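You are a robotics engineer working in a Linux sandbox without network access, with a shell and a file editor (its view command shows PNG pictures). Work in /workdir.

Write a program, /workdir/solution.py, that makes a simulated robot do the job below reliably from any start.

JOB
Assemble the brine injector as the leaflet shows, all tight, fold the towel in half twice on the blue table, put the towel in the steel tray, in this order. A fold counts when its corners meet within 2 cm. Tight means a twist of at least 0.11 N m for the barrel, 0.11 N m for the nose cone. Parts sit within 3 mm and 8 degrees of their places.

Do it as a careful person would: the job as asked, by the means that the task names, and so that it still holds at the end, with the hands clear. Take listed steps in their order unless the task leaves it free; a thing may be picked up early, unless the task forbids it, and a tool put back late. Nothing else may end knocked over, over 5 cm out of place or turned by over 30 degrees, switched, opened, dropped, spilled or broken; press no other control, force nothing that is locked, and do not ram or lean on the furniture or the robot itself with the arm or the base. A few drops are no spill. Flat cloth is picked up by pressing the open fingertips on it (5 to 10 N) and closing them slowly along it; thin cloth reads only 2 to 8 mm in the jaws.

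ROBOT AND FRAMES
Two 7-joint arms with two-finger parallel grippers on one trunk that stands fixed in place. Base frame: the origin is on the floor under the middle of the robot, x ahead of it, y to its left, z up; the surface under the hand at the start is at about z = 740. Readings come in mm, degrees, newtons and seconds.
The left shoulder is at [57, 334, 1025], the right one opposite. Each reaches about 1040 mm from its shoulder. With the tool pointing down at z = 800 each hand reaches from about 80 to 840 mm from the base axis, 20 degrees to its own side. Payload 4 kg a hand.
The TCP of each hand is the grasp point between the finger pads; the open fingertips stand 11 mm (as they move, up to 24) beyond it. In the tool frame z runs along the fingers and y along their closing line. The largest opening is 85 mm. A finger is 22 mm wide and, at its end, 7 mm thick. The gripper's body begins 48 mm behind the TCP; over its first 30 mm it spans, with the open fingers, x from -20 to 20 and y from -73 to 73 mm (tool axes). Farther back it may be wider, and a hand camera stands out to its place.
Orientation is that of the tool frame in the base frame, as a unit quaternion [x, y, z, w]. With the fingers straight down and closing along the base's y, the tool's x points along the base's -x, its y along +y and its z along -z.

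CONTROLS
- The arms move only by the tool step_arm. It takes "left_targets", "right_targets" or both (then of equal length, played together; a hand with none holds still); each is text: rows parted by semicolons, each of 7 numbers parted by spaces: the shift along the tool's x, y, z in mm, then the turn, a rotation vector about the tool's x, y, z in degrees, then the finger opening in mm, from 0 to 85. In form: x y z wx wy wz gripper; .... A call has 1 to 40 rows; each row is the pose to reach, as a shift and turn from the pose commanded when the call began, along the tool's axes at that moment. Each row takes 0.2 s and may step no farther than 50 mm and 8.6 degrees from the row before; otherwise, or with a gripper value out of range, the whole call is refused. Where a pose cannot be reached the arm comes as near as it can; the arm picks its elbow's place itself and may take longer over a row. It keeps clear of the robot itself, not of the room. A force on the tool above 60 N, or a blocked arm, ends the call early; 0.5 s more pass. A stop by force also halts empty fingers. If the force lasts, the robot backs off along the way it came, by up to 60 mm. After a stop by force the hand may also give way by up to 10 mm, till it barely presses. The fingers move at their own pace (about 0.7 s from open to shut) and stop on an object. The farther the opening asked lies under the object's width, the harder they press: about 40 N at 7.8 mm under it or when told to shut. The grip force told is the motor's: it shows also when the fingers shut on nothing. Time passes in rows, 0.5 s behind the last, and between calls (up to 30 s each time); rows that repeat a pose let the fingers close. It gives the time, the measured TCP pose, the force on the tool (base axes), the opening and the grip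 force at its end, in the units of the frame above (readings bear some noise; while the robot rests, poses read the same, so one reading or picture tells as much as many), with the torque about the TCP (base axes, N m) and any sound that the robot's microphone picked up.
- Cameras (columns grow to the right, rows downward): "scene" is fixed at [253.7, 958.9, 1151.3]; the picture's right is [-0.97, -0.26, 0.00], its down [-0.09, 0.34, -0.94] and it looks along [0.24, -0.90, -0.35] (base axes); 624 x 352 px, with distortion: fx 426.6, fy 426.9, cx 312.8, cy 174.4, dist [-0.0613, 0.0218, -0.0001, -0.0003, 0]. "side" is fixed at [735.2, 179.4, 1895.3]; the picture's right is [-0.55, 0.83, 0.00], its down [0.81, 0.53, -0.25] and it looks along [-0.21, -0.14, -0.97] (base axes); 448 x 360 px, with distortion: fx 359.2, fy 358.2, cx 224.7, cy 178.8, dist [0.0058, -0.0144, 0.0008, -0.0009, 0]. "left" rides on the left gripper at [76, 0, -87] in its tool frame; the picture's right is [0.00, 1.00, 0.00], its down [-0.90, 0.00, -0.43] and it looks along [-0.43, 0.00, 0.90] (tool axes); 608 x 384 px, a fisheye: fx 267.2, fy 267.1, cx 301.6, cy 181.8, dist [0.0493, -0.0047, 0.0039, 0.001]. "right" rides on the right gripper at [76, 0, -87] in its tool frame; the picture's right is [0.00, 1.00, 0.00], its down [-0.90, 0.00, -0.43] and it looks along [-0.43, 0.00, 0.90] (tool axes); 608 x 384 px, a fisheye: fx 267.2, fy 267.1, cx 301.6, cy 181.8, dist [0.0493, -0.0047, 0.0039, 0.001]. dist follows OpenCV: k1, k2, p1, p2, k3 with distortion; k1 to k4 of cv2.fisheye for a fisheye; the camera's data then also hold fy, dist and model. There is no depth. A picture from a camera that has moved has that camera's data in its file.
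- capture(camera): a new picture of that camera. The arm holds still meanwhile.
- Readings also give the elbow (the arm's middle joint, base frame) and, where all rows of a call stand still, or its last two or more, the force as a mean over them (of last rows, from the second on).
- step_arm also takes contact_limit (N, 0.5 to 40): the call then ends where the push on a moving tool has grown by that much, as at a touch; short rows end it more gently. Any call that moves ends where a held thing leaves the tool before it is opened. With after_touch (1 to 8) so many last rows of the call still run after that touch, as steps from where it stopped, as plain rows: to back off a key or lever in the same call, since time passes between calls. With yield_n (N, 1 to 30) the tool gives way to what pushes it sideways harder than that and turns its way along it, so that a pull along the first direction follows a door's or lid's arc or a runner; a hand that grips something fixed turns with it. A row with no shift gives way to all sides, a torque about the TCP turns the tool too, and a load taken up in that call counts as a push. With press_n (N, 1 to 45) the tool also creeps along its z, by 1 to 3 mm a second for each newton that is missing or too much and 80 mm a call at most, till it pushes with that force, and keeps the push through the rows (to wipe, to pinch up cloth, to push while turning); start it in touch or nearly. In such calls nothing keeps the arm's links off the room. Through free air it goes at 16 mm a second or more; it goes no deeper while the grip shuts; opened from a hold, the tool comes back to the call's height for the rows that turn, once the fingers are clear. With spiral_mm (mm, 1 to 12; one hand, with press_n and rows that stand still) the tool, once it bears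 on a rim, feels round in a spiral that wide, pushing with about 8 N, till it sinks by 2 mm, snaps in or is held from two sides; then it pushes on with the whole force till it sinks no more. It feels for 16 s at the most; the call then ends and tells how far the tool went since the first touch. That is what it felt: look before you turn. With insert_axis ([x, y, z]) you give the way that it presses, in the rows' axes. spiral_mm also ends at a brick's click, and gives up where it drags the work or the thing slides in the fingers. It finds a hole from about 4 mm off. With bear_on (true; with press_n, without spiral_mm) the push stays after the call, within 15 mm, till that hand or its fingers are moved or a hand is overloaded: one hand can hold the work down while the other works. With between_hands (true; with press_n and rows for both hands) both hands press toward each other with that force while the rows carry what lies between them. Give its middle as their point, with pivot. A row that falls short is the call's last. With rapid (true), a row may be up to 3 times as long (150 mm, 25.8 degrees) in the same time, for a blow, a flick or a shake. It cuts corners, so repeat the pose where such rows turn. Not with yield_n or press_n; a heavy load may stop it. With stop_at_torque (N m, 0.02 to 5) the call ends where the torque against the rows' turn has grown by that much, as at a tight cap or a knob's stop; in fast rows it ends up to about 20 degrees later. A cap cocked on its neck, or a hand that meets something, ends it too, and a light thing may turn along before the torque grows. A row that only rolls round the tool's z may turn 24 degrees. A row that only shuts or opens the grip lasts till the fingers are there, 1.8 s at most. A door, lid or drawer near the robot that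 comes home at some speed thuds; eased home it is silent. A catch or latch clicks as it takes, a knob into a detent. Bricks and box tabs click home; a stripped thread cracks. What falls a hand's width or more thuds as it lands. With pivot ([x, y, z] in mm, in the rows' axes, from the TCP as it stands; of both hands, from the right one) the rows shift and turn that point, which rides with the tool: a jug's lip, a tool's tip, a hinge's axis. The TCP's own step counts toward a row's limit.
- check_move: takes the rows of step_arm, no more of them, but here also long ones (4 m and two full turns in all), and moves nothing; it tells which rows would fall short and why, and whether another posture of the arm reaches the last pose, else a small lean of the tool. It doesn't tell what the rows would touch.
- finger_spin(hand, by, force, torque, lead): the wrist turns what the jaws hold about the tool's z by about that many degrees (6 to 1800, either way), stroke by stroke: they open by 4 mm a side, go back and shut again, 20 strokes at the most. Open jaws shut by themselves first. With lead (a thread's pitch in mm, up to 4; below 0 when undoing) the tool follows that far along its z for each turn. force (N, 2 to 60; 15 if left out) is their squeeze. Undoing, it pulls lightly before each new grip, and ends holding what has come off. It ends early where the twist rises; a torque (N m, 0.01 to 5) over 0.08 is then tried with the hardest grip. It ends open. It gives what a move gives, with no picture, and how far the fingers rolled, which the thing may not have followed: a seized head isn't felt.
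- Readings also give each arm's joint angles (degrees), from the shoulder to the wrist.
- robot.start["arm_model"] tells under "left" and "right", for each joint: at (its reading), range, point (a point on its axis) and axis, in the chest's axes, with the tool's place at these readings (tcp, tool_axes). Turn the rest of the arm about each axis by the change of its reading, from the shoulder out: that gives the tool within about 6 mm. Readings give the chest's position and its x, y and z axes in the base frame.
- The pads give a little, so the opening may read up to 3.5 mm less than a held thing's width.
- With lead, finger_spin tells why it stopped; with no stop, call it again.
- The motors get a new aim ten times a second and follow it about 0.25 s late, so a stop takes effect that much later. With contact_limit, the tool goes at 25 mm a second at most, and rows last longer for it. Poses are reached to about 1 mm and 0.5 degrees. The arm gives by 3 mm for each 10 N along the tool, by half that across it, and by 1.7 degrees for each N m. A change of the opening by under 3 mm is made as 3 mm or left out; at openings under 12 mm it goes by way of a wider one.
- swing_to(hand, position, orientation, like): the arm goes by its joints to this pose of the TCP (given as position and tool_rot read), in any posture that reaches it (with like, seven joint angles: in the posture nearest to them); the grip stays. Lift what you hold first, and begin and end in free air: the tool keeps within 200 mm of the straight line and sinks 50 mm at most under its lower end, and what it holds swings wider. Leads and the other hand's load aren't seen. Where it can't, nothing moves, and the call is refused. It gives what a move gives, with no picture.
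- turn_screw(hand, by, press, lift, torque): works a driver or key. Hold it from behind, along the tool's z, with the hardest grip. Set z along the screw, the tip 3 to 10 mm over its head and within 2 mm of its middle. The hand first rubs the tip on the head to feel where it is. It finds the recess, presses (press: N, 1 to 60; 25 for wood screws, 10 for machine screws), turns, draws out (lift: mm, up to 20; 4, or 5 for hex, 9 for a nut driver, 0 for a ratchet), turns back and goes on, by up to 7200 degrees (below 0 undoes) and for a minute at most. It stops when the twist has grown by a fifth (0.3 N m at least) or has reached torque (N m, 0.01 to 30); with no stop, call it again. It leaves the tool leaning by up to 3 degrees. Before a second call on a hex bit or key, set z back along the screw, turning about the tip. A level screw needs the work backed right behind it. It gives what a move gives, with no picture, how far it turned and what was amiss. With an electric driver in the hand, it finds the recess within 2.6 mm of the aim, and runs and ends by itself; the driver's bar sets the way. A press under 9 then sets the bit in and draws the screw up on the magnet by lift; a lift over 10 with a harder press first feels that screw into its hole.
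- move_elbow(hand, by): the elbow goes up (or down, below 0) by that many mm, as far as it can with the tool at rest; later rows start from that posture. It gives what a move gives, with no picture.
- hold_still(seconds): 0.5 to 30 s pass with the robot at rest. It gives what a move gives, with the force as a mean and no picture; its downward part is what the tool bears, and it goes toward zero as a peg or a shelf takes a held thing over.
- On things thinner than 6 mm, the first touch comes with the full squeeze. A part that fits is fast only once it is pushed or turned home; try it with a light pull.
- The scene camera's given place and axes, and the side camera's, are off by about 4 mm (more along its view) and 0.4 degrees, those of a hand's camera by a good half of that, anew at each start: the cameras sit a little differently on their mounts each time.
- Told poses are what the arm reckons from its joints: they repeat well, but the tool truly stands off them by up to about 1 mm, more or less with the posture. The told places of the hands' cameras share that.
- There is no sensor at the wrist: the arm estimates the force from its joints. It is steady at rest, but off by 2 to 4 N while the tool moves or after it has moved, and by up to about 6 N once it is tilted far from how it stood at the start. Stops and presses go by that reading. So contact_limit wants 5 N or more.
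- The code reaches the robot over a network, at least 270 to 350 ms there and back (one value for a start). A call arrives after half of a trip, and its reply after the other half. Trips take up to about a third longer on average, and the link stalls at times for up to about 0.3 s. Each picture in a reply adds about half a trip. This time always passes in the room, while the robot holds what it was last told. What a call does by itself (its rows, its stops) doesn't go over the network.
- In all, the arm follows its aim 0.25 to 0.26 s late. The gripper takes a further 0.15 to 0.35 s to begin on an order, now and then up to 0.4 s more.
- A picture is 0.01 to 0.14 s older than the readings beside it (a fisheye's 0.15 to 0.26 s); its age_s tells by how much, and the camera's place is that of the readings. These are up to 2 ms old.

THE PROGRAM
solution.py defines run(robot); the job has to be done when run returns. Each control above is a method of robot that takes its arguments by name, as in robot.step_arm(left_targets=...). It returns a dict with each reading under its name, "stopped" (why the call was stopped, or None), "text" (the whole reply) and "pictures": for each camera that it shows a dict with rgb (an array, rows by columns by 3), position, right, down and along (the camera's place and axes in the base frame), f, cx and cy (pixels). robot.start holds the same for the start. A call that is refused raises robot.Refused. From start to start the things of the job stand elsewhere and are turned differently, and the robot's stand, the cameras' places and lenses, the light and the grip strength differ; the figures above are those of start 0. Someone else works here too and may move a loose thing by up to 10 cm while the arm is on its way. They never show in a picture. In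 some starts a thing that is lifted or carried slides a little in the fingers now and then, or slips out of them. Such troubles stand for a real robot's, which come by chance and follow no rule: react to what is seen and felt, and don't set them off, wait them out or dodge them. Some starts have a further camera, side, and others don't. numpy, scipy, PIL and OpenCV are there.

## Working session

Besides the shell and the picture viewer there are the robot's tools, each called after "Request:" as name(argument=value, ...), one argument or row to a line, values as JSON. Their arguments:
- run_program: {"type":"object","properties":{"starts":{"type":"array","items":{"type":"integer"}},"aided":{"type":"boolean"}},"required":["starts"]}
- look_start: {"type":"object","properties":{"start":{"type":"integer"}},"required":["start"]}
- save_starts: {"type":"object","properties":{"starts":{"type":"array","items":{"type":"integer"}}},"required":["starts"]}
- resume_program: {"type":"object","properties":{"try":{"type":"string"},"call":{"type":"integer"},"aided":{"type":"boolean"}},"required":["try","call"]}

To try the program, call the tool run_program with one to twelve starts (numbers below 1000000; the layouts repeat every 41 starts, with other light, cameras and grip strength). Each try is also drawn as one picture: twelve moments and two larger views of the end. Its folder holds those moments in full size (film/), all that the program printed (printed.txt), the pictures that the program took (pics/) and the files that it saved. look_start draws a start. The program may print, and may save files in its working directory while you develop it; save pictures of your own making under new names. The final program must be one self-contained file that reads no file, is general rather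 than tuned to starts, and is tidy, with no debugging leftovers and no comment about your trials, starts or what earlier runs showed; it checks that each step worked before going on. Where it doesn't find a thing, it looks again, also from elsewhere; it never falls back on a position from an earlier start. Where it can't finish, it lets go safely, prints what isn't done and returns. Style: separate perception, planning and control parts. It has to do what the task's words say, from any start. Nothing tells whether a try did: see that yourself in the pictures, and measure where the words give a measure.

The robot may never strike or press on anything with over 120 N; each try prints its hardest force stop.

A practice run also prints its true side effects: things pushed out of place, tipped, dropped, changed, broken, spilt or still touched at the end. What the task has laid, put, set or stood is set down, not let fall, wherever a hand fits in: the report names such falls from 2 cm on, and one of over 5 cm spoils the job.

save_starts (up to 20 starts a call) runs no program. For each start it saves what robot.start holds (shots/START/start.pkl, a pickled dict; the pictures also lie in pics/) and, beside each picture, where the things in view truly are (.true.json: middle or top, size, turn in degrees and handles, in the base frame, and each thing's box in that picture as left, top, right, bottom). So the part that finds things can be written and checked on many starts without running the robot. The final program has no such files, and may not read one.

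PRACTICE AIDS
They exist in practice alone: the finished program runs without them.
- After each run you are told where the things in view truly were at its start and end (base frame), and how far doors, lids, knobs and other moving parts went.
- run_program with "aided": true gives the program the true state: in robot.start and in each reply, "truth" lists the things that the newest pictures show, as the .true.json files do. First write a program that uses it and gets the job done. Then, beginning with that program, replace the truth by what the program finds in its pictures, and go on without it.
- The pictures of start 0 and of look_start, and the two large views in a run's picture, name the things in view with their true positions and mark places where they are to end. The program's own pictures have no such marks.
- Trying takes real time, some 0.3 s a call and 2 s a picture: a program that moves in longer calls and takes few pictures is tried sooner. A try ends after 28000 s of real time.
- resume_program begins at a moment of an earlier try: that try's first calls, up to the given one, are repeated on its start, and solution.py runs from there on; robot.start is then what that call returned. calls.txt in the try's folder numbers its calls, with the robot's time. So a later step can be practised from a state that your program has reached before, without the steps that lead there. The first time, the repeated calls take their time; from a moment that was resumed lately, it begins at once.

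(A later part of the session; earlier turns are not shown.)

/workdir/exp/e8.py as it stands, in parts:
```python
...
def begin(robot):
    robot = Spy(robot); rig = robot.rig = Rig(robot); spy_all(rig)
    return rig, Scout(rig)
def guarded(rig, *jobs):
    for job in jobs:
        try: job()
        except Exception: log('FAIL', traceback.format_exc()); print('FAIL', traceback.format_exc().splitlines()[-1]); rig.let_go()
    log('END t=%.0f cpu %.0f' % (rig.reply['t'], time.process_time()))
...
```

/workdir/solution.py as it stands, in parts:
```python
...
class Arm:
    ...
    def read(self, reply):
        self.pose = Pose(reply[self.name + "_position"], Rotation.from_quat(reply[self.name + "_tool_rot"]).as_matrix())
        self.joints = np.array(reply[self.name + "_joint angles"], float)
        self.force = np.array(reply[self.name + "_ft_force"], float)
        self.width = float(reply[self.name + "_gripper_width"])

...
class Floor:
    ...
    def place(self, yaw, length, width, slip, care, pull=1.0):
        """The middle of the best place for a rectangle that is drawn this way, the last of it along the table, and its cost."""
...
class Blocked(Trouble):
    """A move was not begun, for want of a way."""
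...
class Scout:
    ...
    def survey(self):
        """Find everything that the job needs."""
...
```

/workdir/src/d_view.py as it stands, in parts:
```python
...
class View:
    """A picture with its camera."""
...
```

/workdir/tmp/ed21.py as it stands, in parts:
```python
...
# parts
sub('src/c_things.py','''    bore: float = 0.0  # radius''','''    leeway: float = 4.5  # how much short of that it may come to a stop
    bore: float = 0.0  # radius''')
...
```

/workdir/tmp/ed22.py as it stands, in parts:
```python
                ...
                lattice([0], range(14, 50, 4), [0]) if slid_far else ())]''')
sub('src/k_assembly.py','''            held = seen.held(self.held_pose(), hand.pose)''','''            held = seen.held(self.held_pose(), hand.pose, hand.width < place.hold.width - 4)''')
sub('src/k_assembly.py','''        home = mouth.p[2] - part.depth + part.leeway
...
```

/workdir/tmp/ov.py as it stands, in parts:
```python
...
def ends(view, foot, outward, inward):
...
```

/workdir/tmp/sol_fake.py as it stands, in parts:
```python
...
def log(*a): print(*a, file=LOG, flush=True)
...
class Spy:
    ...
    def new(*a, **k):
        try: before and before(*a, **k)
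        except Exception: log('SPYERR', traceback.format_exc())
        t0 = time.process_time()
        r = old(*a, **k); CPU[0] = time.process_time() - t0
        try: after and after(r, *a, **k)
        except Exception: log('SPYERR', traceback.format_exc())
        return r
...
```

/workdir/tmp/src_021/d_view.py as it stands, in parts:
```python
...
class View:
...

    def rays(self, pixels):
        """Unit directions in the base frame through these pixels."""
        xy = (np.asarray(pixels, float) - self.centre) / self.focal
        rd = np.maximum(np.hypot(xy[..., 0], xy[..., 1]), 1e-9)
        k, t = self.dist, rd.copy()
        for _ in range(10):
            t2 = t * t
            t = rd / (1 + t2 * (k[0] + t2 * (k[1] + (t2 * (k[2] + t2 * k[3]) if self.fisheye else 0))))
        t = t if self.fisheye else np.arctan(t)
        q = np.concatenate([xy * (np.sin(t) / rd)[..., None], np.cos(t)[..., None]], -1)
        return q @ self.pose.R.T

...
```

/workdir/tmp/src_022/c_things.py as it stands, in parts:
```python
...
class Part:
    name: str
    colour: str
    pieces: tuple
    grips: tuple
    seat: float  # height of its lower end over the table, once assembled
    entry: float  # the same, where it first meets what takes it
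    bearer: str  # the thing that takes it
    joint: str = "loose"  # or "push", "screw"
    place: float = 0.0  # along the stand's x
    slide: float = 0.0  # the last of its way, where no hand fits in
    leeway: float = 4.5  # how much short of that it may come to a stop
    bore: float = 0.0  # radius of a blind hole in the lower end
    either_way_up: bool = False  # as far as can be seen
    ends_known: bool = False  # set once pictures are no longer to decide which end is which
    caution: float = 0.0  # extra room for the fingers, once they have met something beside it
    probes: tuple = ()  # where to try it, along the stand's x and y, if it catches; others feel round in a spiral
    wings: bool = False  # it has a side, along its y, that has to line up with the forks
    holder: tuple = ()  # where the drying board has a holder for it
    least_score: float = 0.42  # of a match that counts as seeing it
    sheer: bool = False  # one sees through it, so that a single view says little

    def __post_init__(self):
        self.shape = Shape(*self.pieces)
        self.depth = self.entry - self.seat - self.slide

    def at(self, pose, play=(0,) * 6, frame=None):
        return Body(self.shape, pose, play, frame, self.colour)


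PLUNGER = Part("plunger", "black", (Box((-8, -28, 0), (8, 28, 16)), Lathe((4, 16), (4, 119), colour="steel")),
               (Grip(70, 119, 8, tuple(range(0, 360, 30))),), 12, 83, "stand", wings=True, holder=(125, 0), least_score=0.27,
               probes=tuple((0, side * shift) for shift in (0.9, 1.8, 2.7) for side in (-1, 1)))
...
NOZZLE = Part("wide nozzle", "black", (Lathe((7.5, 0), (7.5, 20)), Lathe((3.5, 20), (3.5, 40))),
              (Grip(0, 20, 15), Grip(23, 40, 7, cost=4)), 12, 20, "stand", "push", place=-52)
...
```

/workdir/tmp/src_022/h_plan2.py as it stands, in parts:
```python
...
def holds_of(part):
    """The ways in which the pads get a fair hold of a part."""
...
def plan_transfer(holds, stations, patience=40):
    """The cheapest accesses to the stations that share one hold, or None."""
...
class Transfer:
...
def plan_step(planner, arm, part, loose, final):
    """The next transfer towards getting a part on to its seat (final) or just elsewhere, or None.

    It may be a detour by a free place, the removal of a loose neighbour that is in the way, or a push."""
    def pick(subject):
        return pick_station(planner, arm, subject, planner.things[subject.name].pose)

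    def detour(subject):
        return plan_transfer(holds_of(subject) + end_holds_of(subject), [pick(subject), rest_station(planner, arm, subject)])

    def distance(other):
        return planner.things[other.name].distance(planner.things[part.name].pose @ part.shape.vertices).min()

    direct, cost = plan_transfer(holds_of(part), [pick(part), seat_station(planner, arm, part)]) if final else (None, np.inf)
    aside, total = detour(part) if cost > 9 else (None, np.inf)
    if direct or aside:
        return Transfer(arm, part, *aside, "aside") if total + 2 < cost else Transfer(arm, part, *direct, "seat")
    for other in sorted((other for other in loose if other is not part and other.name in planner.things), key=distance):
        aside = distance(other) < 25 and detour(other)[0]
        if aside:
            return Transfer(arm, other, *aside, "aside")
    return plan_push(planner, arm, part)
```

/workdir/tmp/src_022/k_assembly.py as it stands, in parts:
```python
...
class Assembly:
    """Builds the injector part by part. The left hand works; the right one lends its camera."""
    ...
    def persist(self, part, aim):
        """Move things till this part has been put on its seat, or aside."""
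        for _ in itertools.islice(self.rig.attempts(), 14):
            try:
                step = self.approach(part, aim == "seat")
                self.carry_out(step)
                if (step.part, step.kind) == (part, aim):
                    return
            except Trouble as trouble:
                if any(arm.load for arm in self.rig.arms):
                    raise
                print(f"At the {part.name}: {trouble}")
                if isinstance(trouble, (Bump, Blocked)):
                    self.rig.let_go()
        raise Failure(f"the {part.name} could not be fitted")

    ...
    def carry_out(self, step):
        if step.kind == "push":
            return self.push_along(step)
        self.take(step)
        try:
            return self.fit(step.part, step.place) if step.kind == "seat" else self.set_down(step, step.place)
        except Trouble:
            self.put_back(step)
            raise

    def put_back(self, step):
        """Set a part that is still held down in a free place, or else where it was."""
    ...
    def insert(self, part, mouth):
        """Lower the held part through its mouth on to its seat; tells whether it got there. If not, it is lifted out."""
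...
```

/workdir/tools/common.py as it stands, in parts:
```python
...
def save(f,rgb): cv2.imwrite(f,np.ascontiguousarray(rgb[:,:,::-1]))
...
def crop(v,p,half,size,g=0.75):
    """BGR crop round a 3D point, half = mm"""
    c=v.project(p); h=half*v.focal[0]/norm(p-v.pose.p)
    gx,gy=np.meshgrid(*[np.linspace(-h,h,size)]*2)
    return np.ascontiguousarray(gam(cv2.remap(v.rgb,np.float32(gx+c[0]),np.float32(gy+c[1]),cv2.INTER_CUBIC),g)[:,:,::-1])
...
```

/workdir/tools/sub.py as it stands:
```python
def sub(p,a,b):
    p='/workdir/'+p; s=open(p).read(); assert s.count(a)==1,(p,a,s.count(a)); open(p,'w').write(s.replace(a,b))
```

```bash
cd /workdir; rm -rf tmp/src_safe; cp -r src tmp/src_safe; python3 - <<'E'
import sys; sys.path.insert(0,'tools')
from sub import sub
sub('src/c_things.py','''    probes: tuple = ()  #''','''    balked: tuple = ()  # slants of the holds with which the arm found no way to its seat
    probes: tuple = ()  #''')
sub('src/h_plan2.py','''    direct, cost = plan_transfer(holds_of(part), [pick(part)''','''    holds = [dataclasses.replace(hold, cost=hold.cost + 3 * part.balked.count(hold.slant)) for hold in holds_of(part)]
    direct, cost = plan_transfer(holds, [pick(part)''')
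sub('src/k_assembly.py','''        except Trouble:
            self.put_back(step)
''','''        except Trouble as trouble:
            if isinstance(trouble, Blocked) and step.kind == "seat":
                step.part.balked += (step.pick.hold.slant,)
            self.put_back(step)
''')
E
cat > tmp/x_st.py <<'E'
_fit = Assembly.fit
def fit_(self, part, place):
    if part is NOZZLE and place.hold.slant == self.__dict__.setdefault('bad', place.hold.slant): raise Blocked('test')
    return _fit(self, part, place)
Assembly.fit = fit_
def run(robot):
    rig, scout = begin(robot)
    def job():
        scout.survey(); A = Assembly(rig, scout)
        for part in (PLUNGER, NOZZLE): A.persist(part, 'seat'); A.loose.remove(part)
        log('PRINT ok', NOZZLE.balked)
    guarded(rig, job)
E
timeout 70 tools/dry.sh tmp/x_st.py 36 0; grep -h '^STEP' tmp/fake/36/log.txt tmp/fake/0/log.txt | cut -c1-120; tools/build.sh; grep -n '^class Blocked\|^class Trouble\|TIME_ALLOWED =' solution.py; diff tmp/solution_022.py solution.py
```

```text
36 sim 14 cpu 0.8 rss 148 swings 0 {"PRINT FAIL AttributeError: 'View' object has no attribute 'on_level'", "AttributeError: 'View' object has no attribute 'on_level'"}
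0 sim 14 cpu 0.8 rss 148 swings 0 {"AttributeError: 'View' object has no attribute 'on_level'", "PRINT FAIL AttributeError: 'View' object has no attribute 'on_level'"}
3267 solution.py
2314:class Trouble(Exception):
2318:class Blocked(Trouble):
2337:    TIME_ALLOWED = 26000.0  # seconds, after which nothing new is begun
369a370
>     balked: tuple = ()  # slants of the holds with which the arm found no way to its seat
1929c1930,1931
<     direct, cost = plan_transfer(holds_of(part), [pick(part), seat_station(planner, arm, part)]) if final else (None, np.inf)
---
>     holds = [dataclasses.replace(hold, cost=hold.cost + 3 * part.balked.count(hold.slant)) for hold in holds_of(part)]
>     direct, cost = plan_transfer(holds, [pick(part), seat_station(planner, arm, part)]) if final else (None, np.inf)
2335c2337
<     TIME_ALLOWED = 6150.0  # seconds, after which nothing new is begun
---
>     TIME_ALLOWED = 26000.0  # seconds, after which nothing new is begun
2797c2799,2801
<         except Trouble:
---
>         except Trouble as trouble:
>             if isinstance(trouble, Blocked) and step.kind == "seat":
>                 step.part.balked += (step.pick.hold.slant,)
```

```bash
cd /workdir; python3 - <<'E'
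s=open('tmp/src_021/d_view.py').read(); i=s.index('    def rays(self'); j=s.index('-1e-3))\n',i)+len('-1e-3))\n')
t=open('tmp/x_st.py').read()
open('tmp/x_st.py','w').write('class _V:\n'+s[i:j]+'View.rays, View.on_level = _V.rays, _V.on_level\n'+t)
E
timeout 70 tools/dry.sh tmp/x_st.py 36 0; grep -h '^STEP' tmp/fake/36/log.txt tmp/fake/0/log.txt | cut -c1-120; tools/build.sh; diff tmp/solution_022.py solution.py | wc -l; grep -c -i 'truth\|pickle\|open(\|on_level' solution.py; python3 -c "
G={}; exec(compile(open('/workdir/solution.py').read(),'s','exec'),G); print(G['run'], G['Rig'].TIME_ALLOWED)"; tail -n 22 solution.py
```

```text
0 sim 133 cpu 11.9 rss 192 swings 2 {'PRINT ok ((0, -70),)', 'PRINT At the wide nozzle: test'}
36 sim 175 cpu 15.5 rss 191 swings 4 {'PRINT At the wide nozzle: test', 'PRINT ok ((0, 24),)'}
STEP cpu 3.1 left plunger seat (90, 0) hold [  0.    0.  113.4] costs [0. 0. 0.] open 21.0 21.0 pick z [ 0.  0. -1.] pla
STEP cpu 1.0 left wide nozzle seat (0, 24) hold [-15.6   0.   32.8] costs [2.7 1.4 0.3] open 28.0 28.0 pick z [ 0.9  0. 
STEP cpu 0.8 left wide nozzle seat (0, 0) hold [ 0.   0.  31.6] costs [0.3 0.  0.9] open 28.0 28.0 pick z [ 0.  0. -1.] 
STEP cpu 3.1 left plunger seat (270, 0) hold [  0.    0.  113.4] costs [0. 0. 0.] open 21.0 21.0 pick z [ 0.  0. -1.] pl
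STEP cpu 1.0 left wide nozzle seat (0, -70) hold [21.2  0.  22.7] costs [3.7 1.7 1.9] open 28.0 28.0 pick z [-0.2  0.2 -
STEP cpu 0.7 left wide nozzle seat (0, 0) hold [ 0.   0.  31.6] costs [0.3 0.  0.9] open 28.0 28.0 pick z [ 0.  0. -1.] 
3267 solution.py
17
0
<function run at 0x7f25934a5800> 26000.0


# ---------------------------------------------------------------------------
# The job
# ---------------------------------------------------------------------------

def run(robot):
    rig = Rig(robot)
    scout = Scout(rig)
    undone = ["assemble the injector", "fold the towel twice and put it in the tray"]
    try:
        scout.survey()
        Assembly(rig, scout).run()
        undone.pop(0)
        print("The injector is assembled.")
        with rig.avoiding(Body(ROUND_INJECTOR, rig.things["stand"].pose)):
            if not TowelWork(rig, scout).run():
                raise Failure("the towel lies in the tray, but its corners don't meet")
        print("The folded towel lies in the tray.")
    except Exception as failure:
        print(f"Not done: {'; '.join(undone)} ({failure}).")
    rig.let_go()
```

View /workdir/runs/022_start206/film.png

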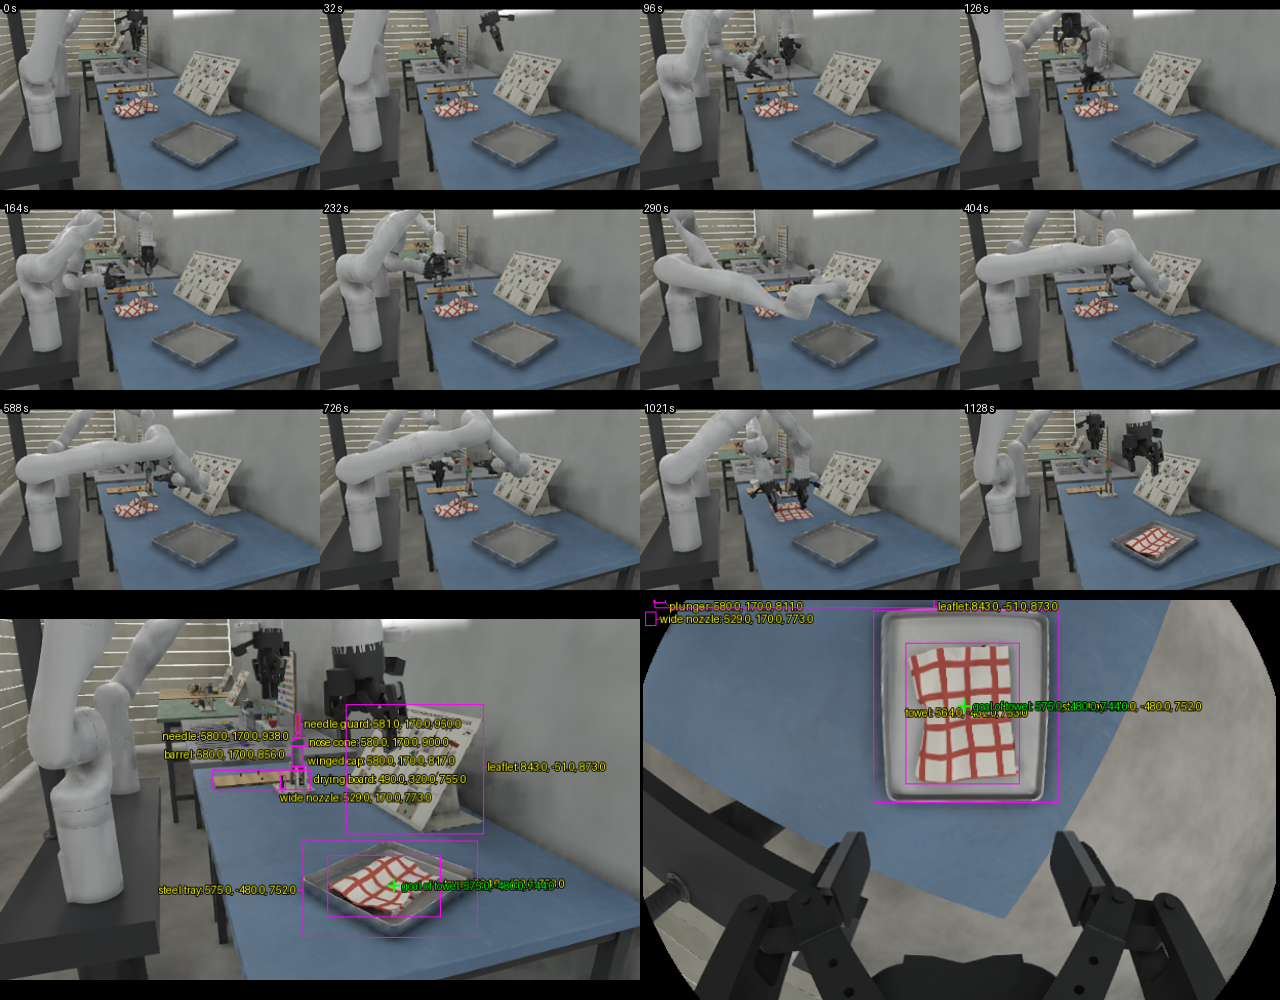

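```bash
cd /workdir; for s in 200 201 202 203 204 205 206 207 208 209 210 211; do echo $s $(ls -l --time-style=+%H:%M runs/022_start$s/calls.txt runs/022_start$s/printed.txt runs/022_start$s/film.png | awk '{print $6}') $(ls -lt --time-style=+%H:%M runs/022_start$s/pics | sed -n 2p | awk '{print $6}'); done; python3 - <<'E'
from PIL import Image
M=Image.new('RGB',(1280,800))
for i,s in enumerate((201,203,208,211)):
    M.paste(Image.open(f'/workdir/runs/022_start{s}/film.png').crop((640,600,1280,1000)),(i%2*640,i//2*400))
M.save('/workdir/tmp/ends.png')
E
```

```text
200 00:00 00:00 22:13 00:00
201 00:00 00:00 21:44 00:00
202 00:00 00:00 22:05 00:00
203 00:00 00:00 21:54 00:00
204 00:00 00:00 22:07 00:00
205 00:00 00:00 22:05 00:00
206 00:00 00:00 21:24 00:00
207 00:00 00:00 22:04 00:00
208 00:00 00:00 21:43 00:00
209 00:00 00:00 22:06 00:00
210 00:00 00:00 22:03 00:00
211 00:00 00:00 21:55 00:00
```

View /workdir/tmp/ends.png

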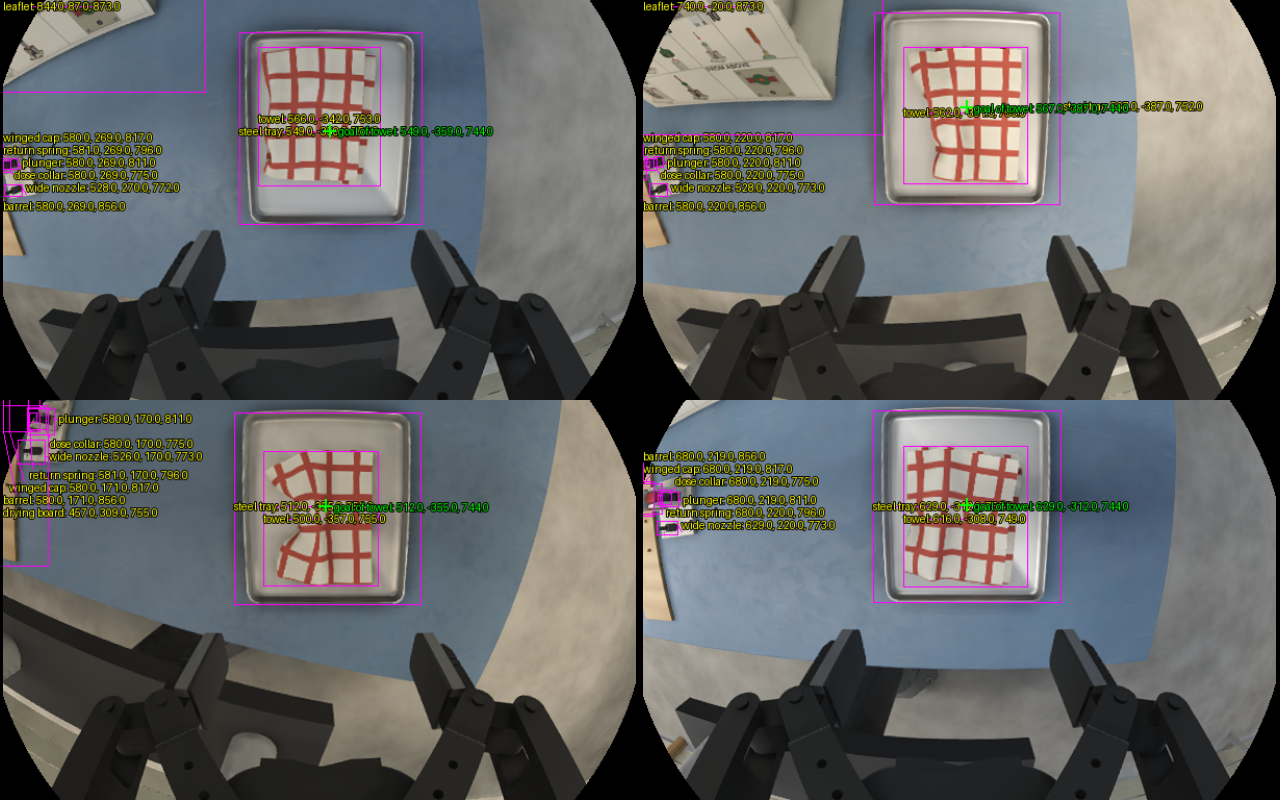

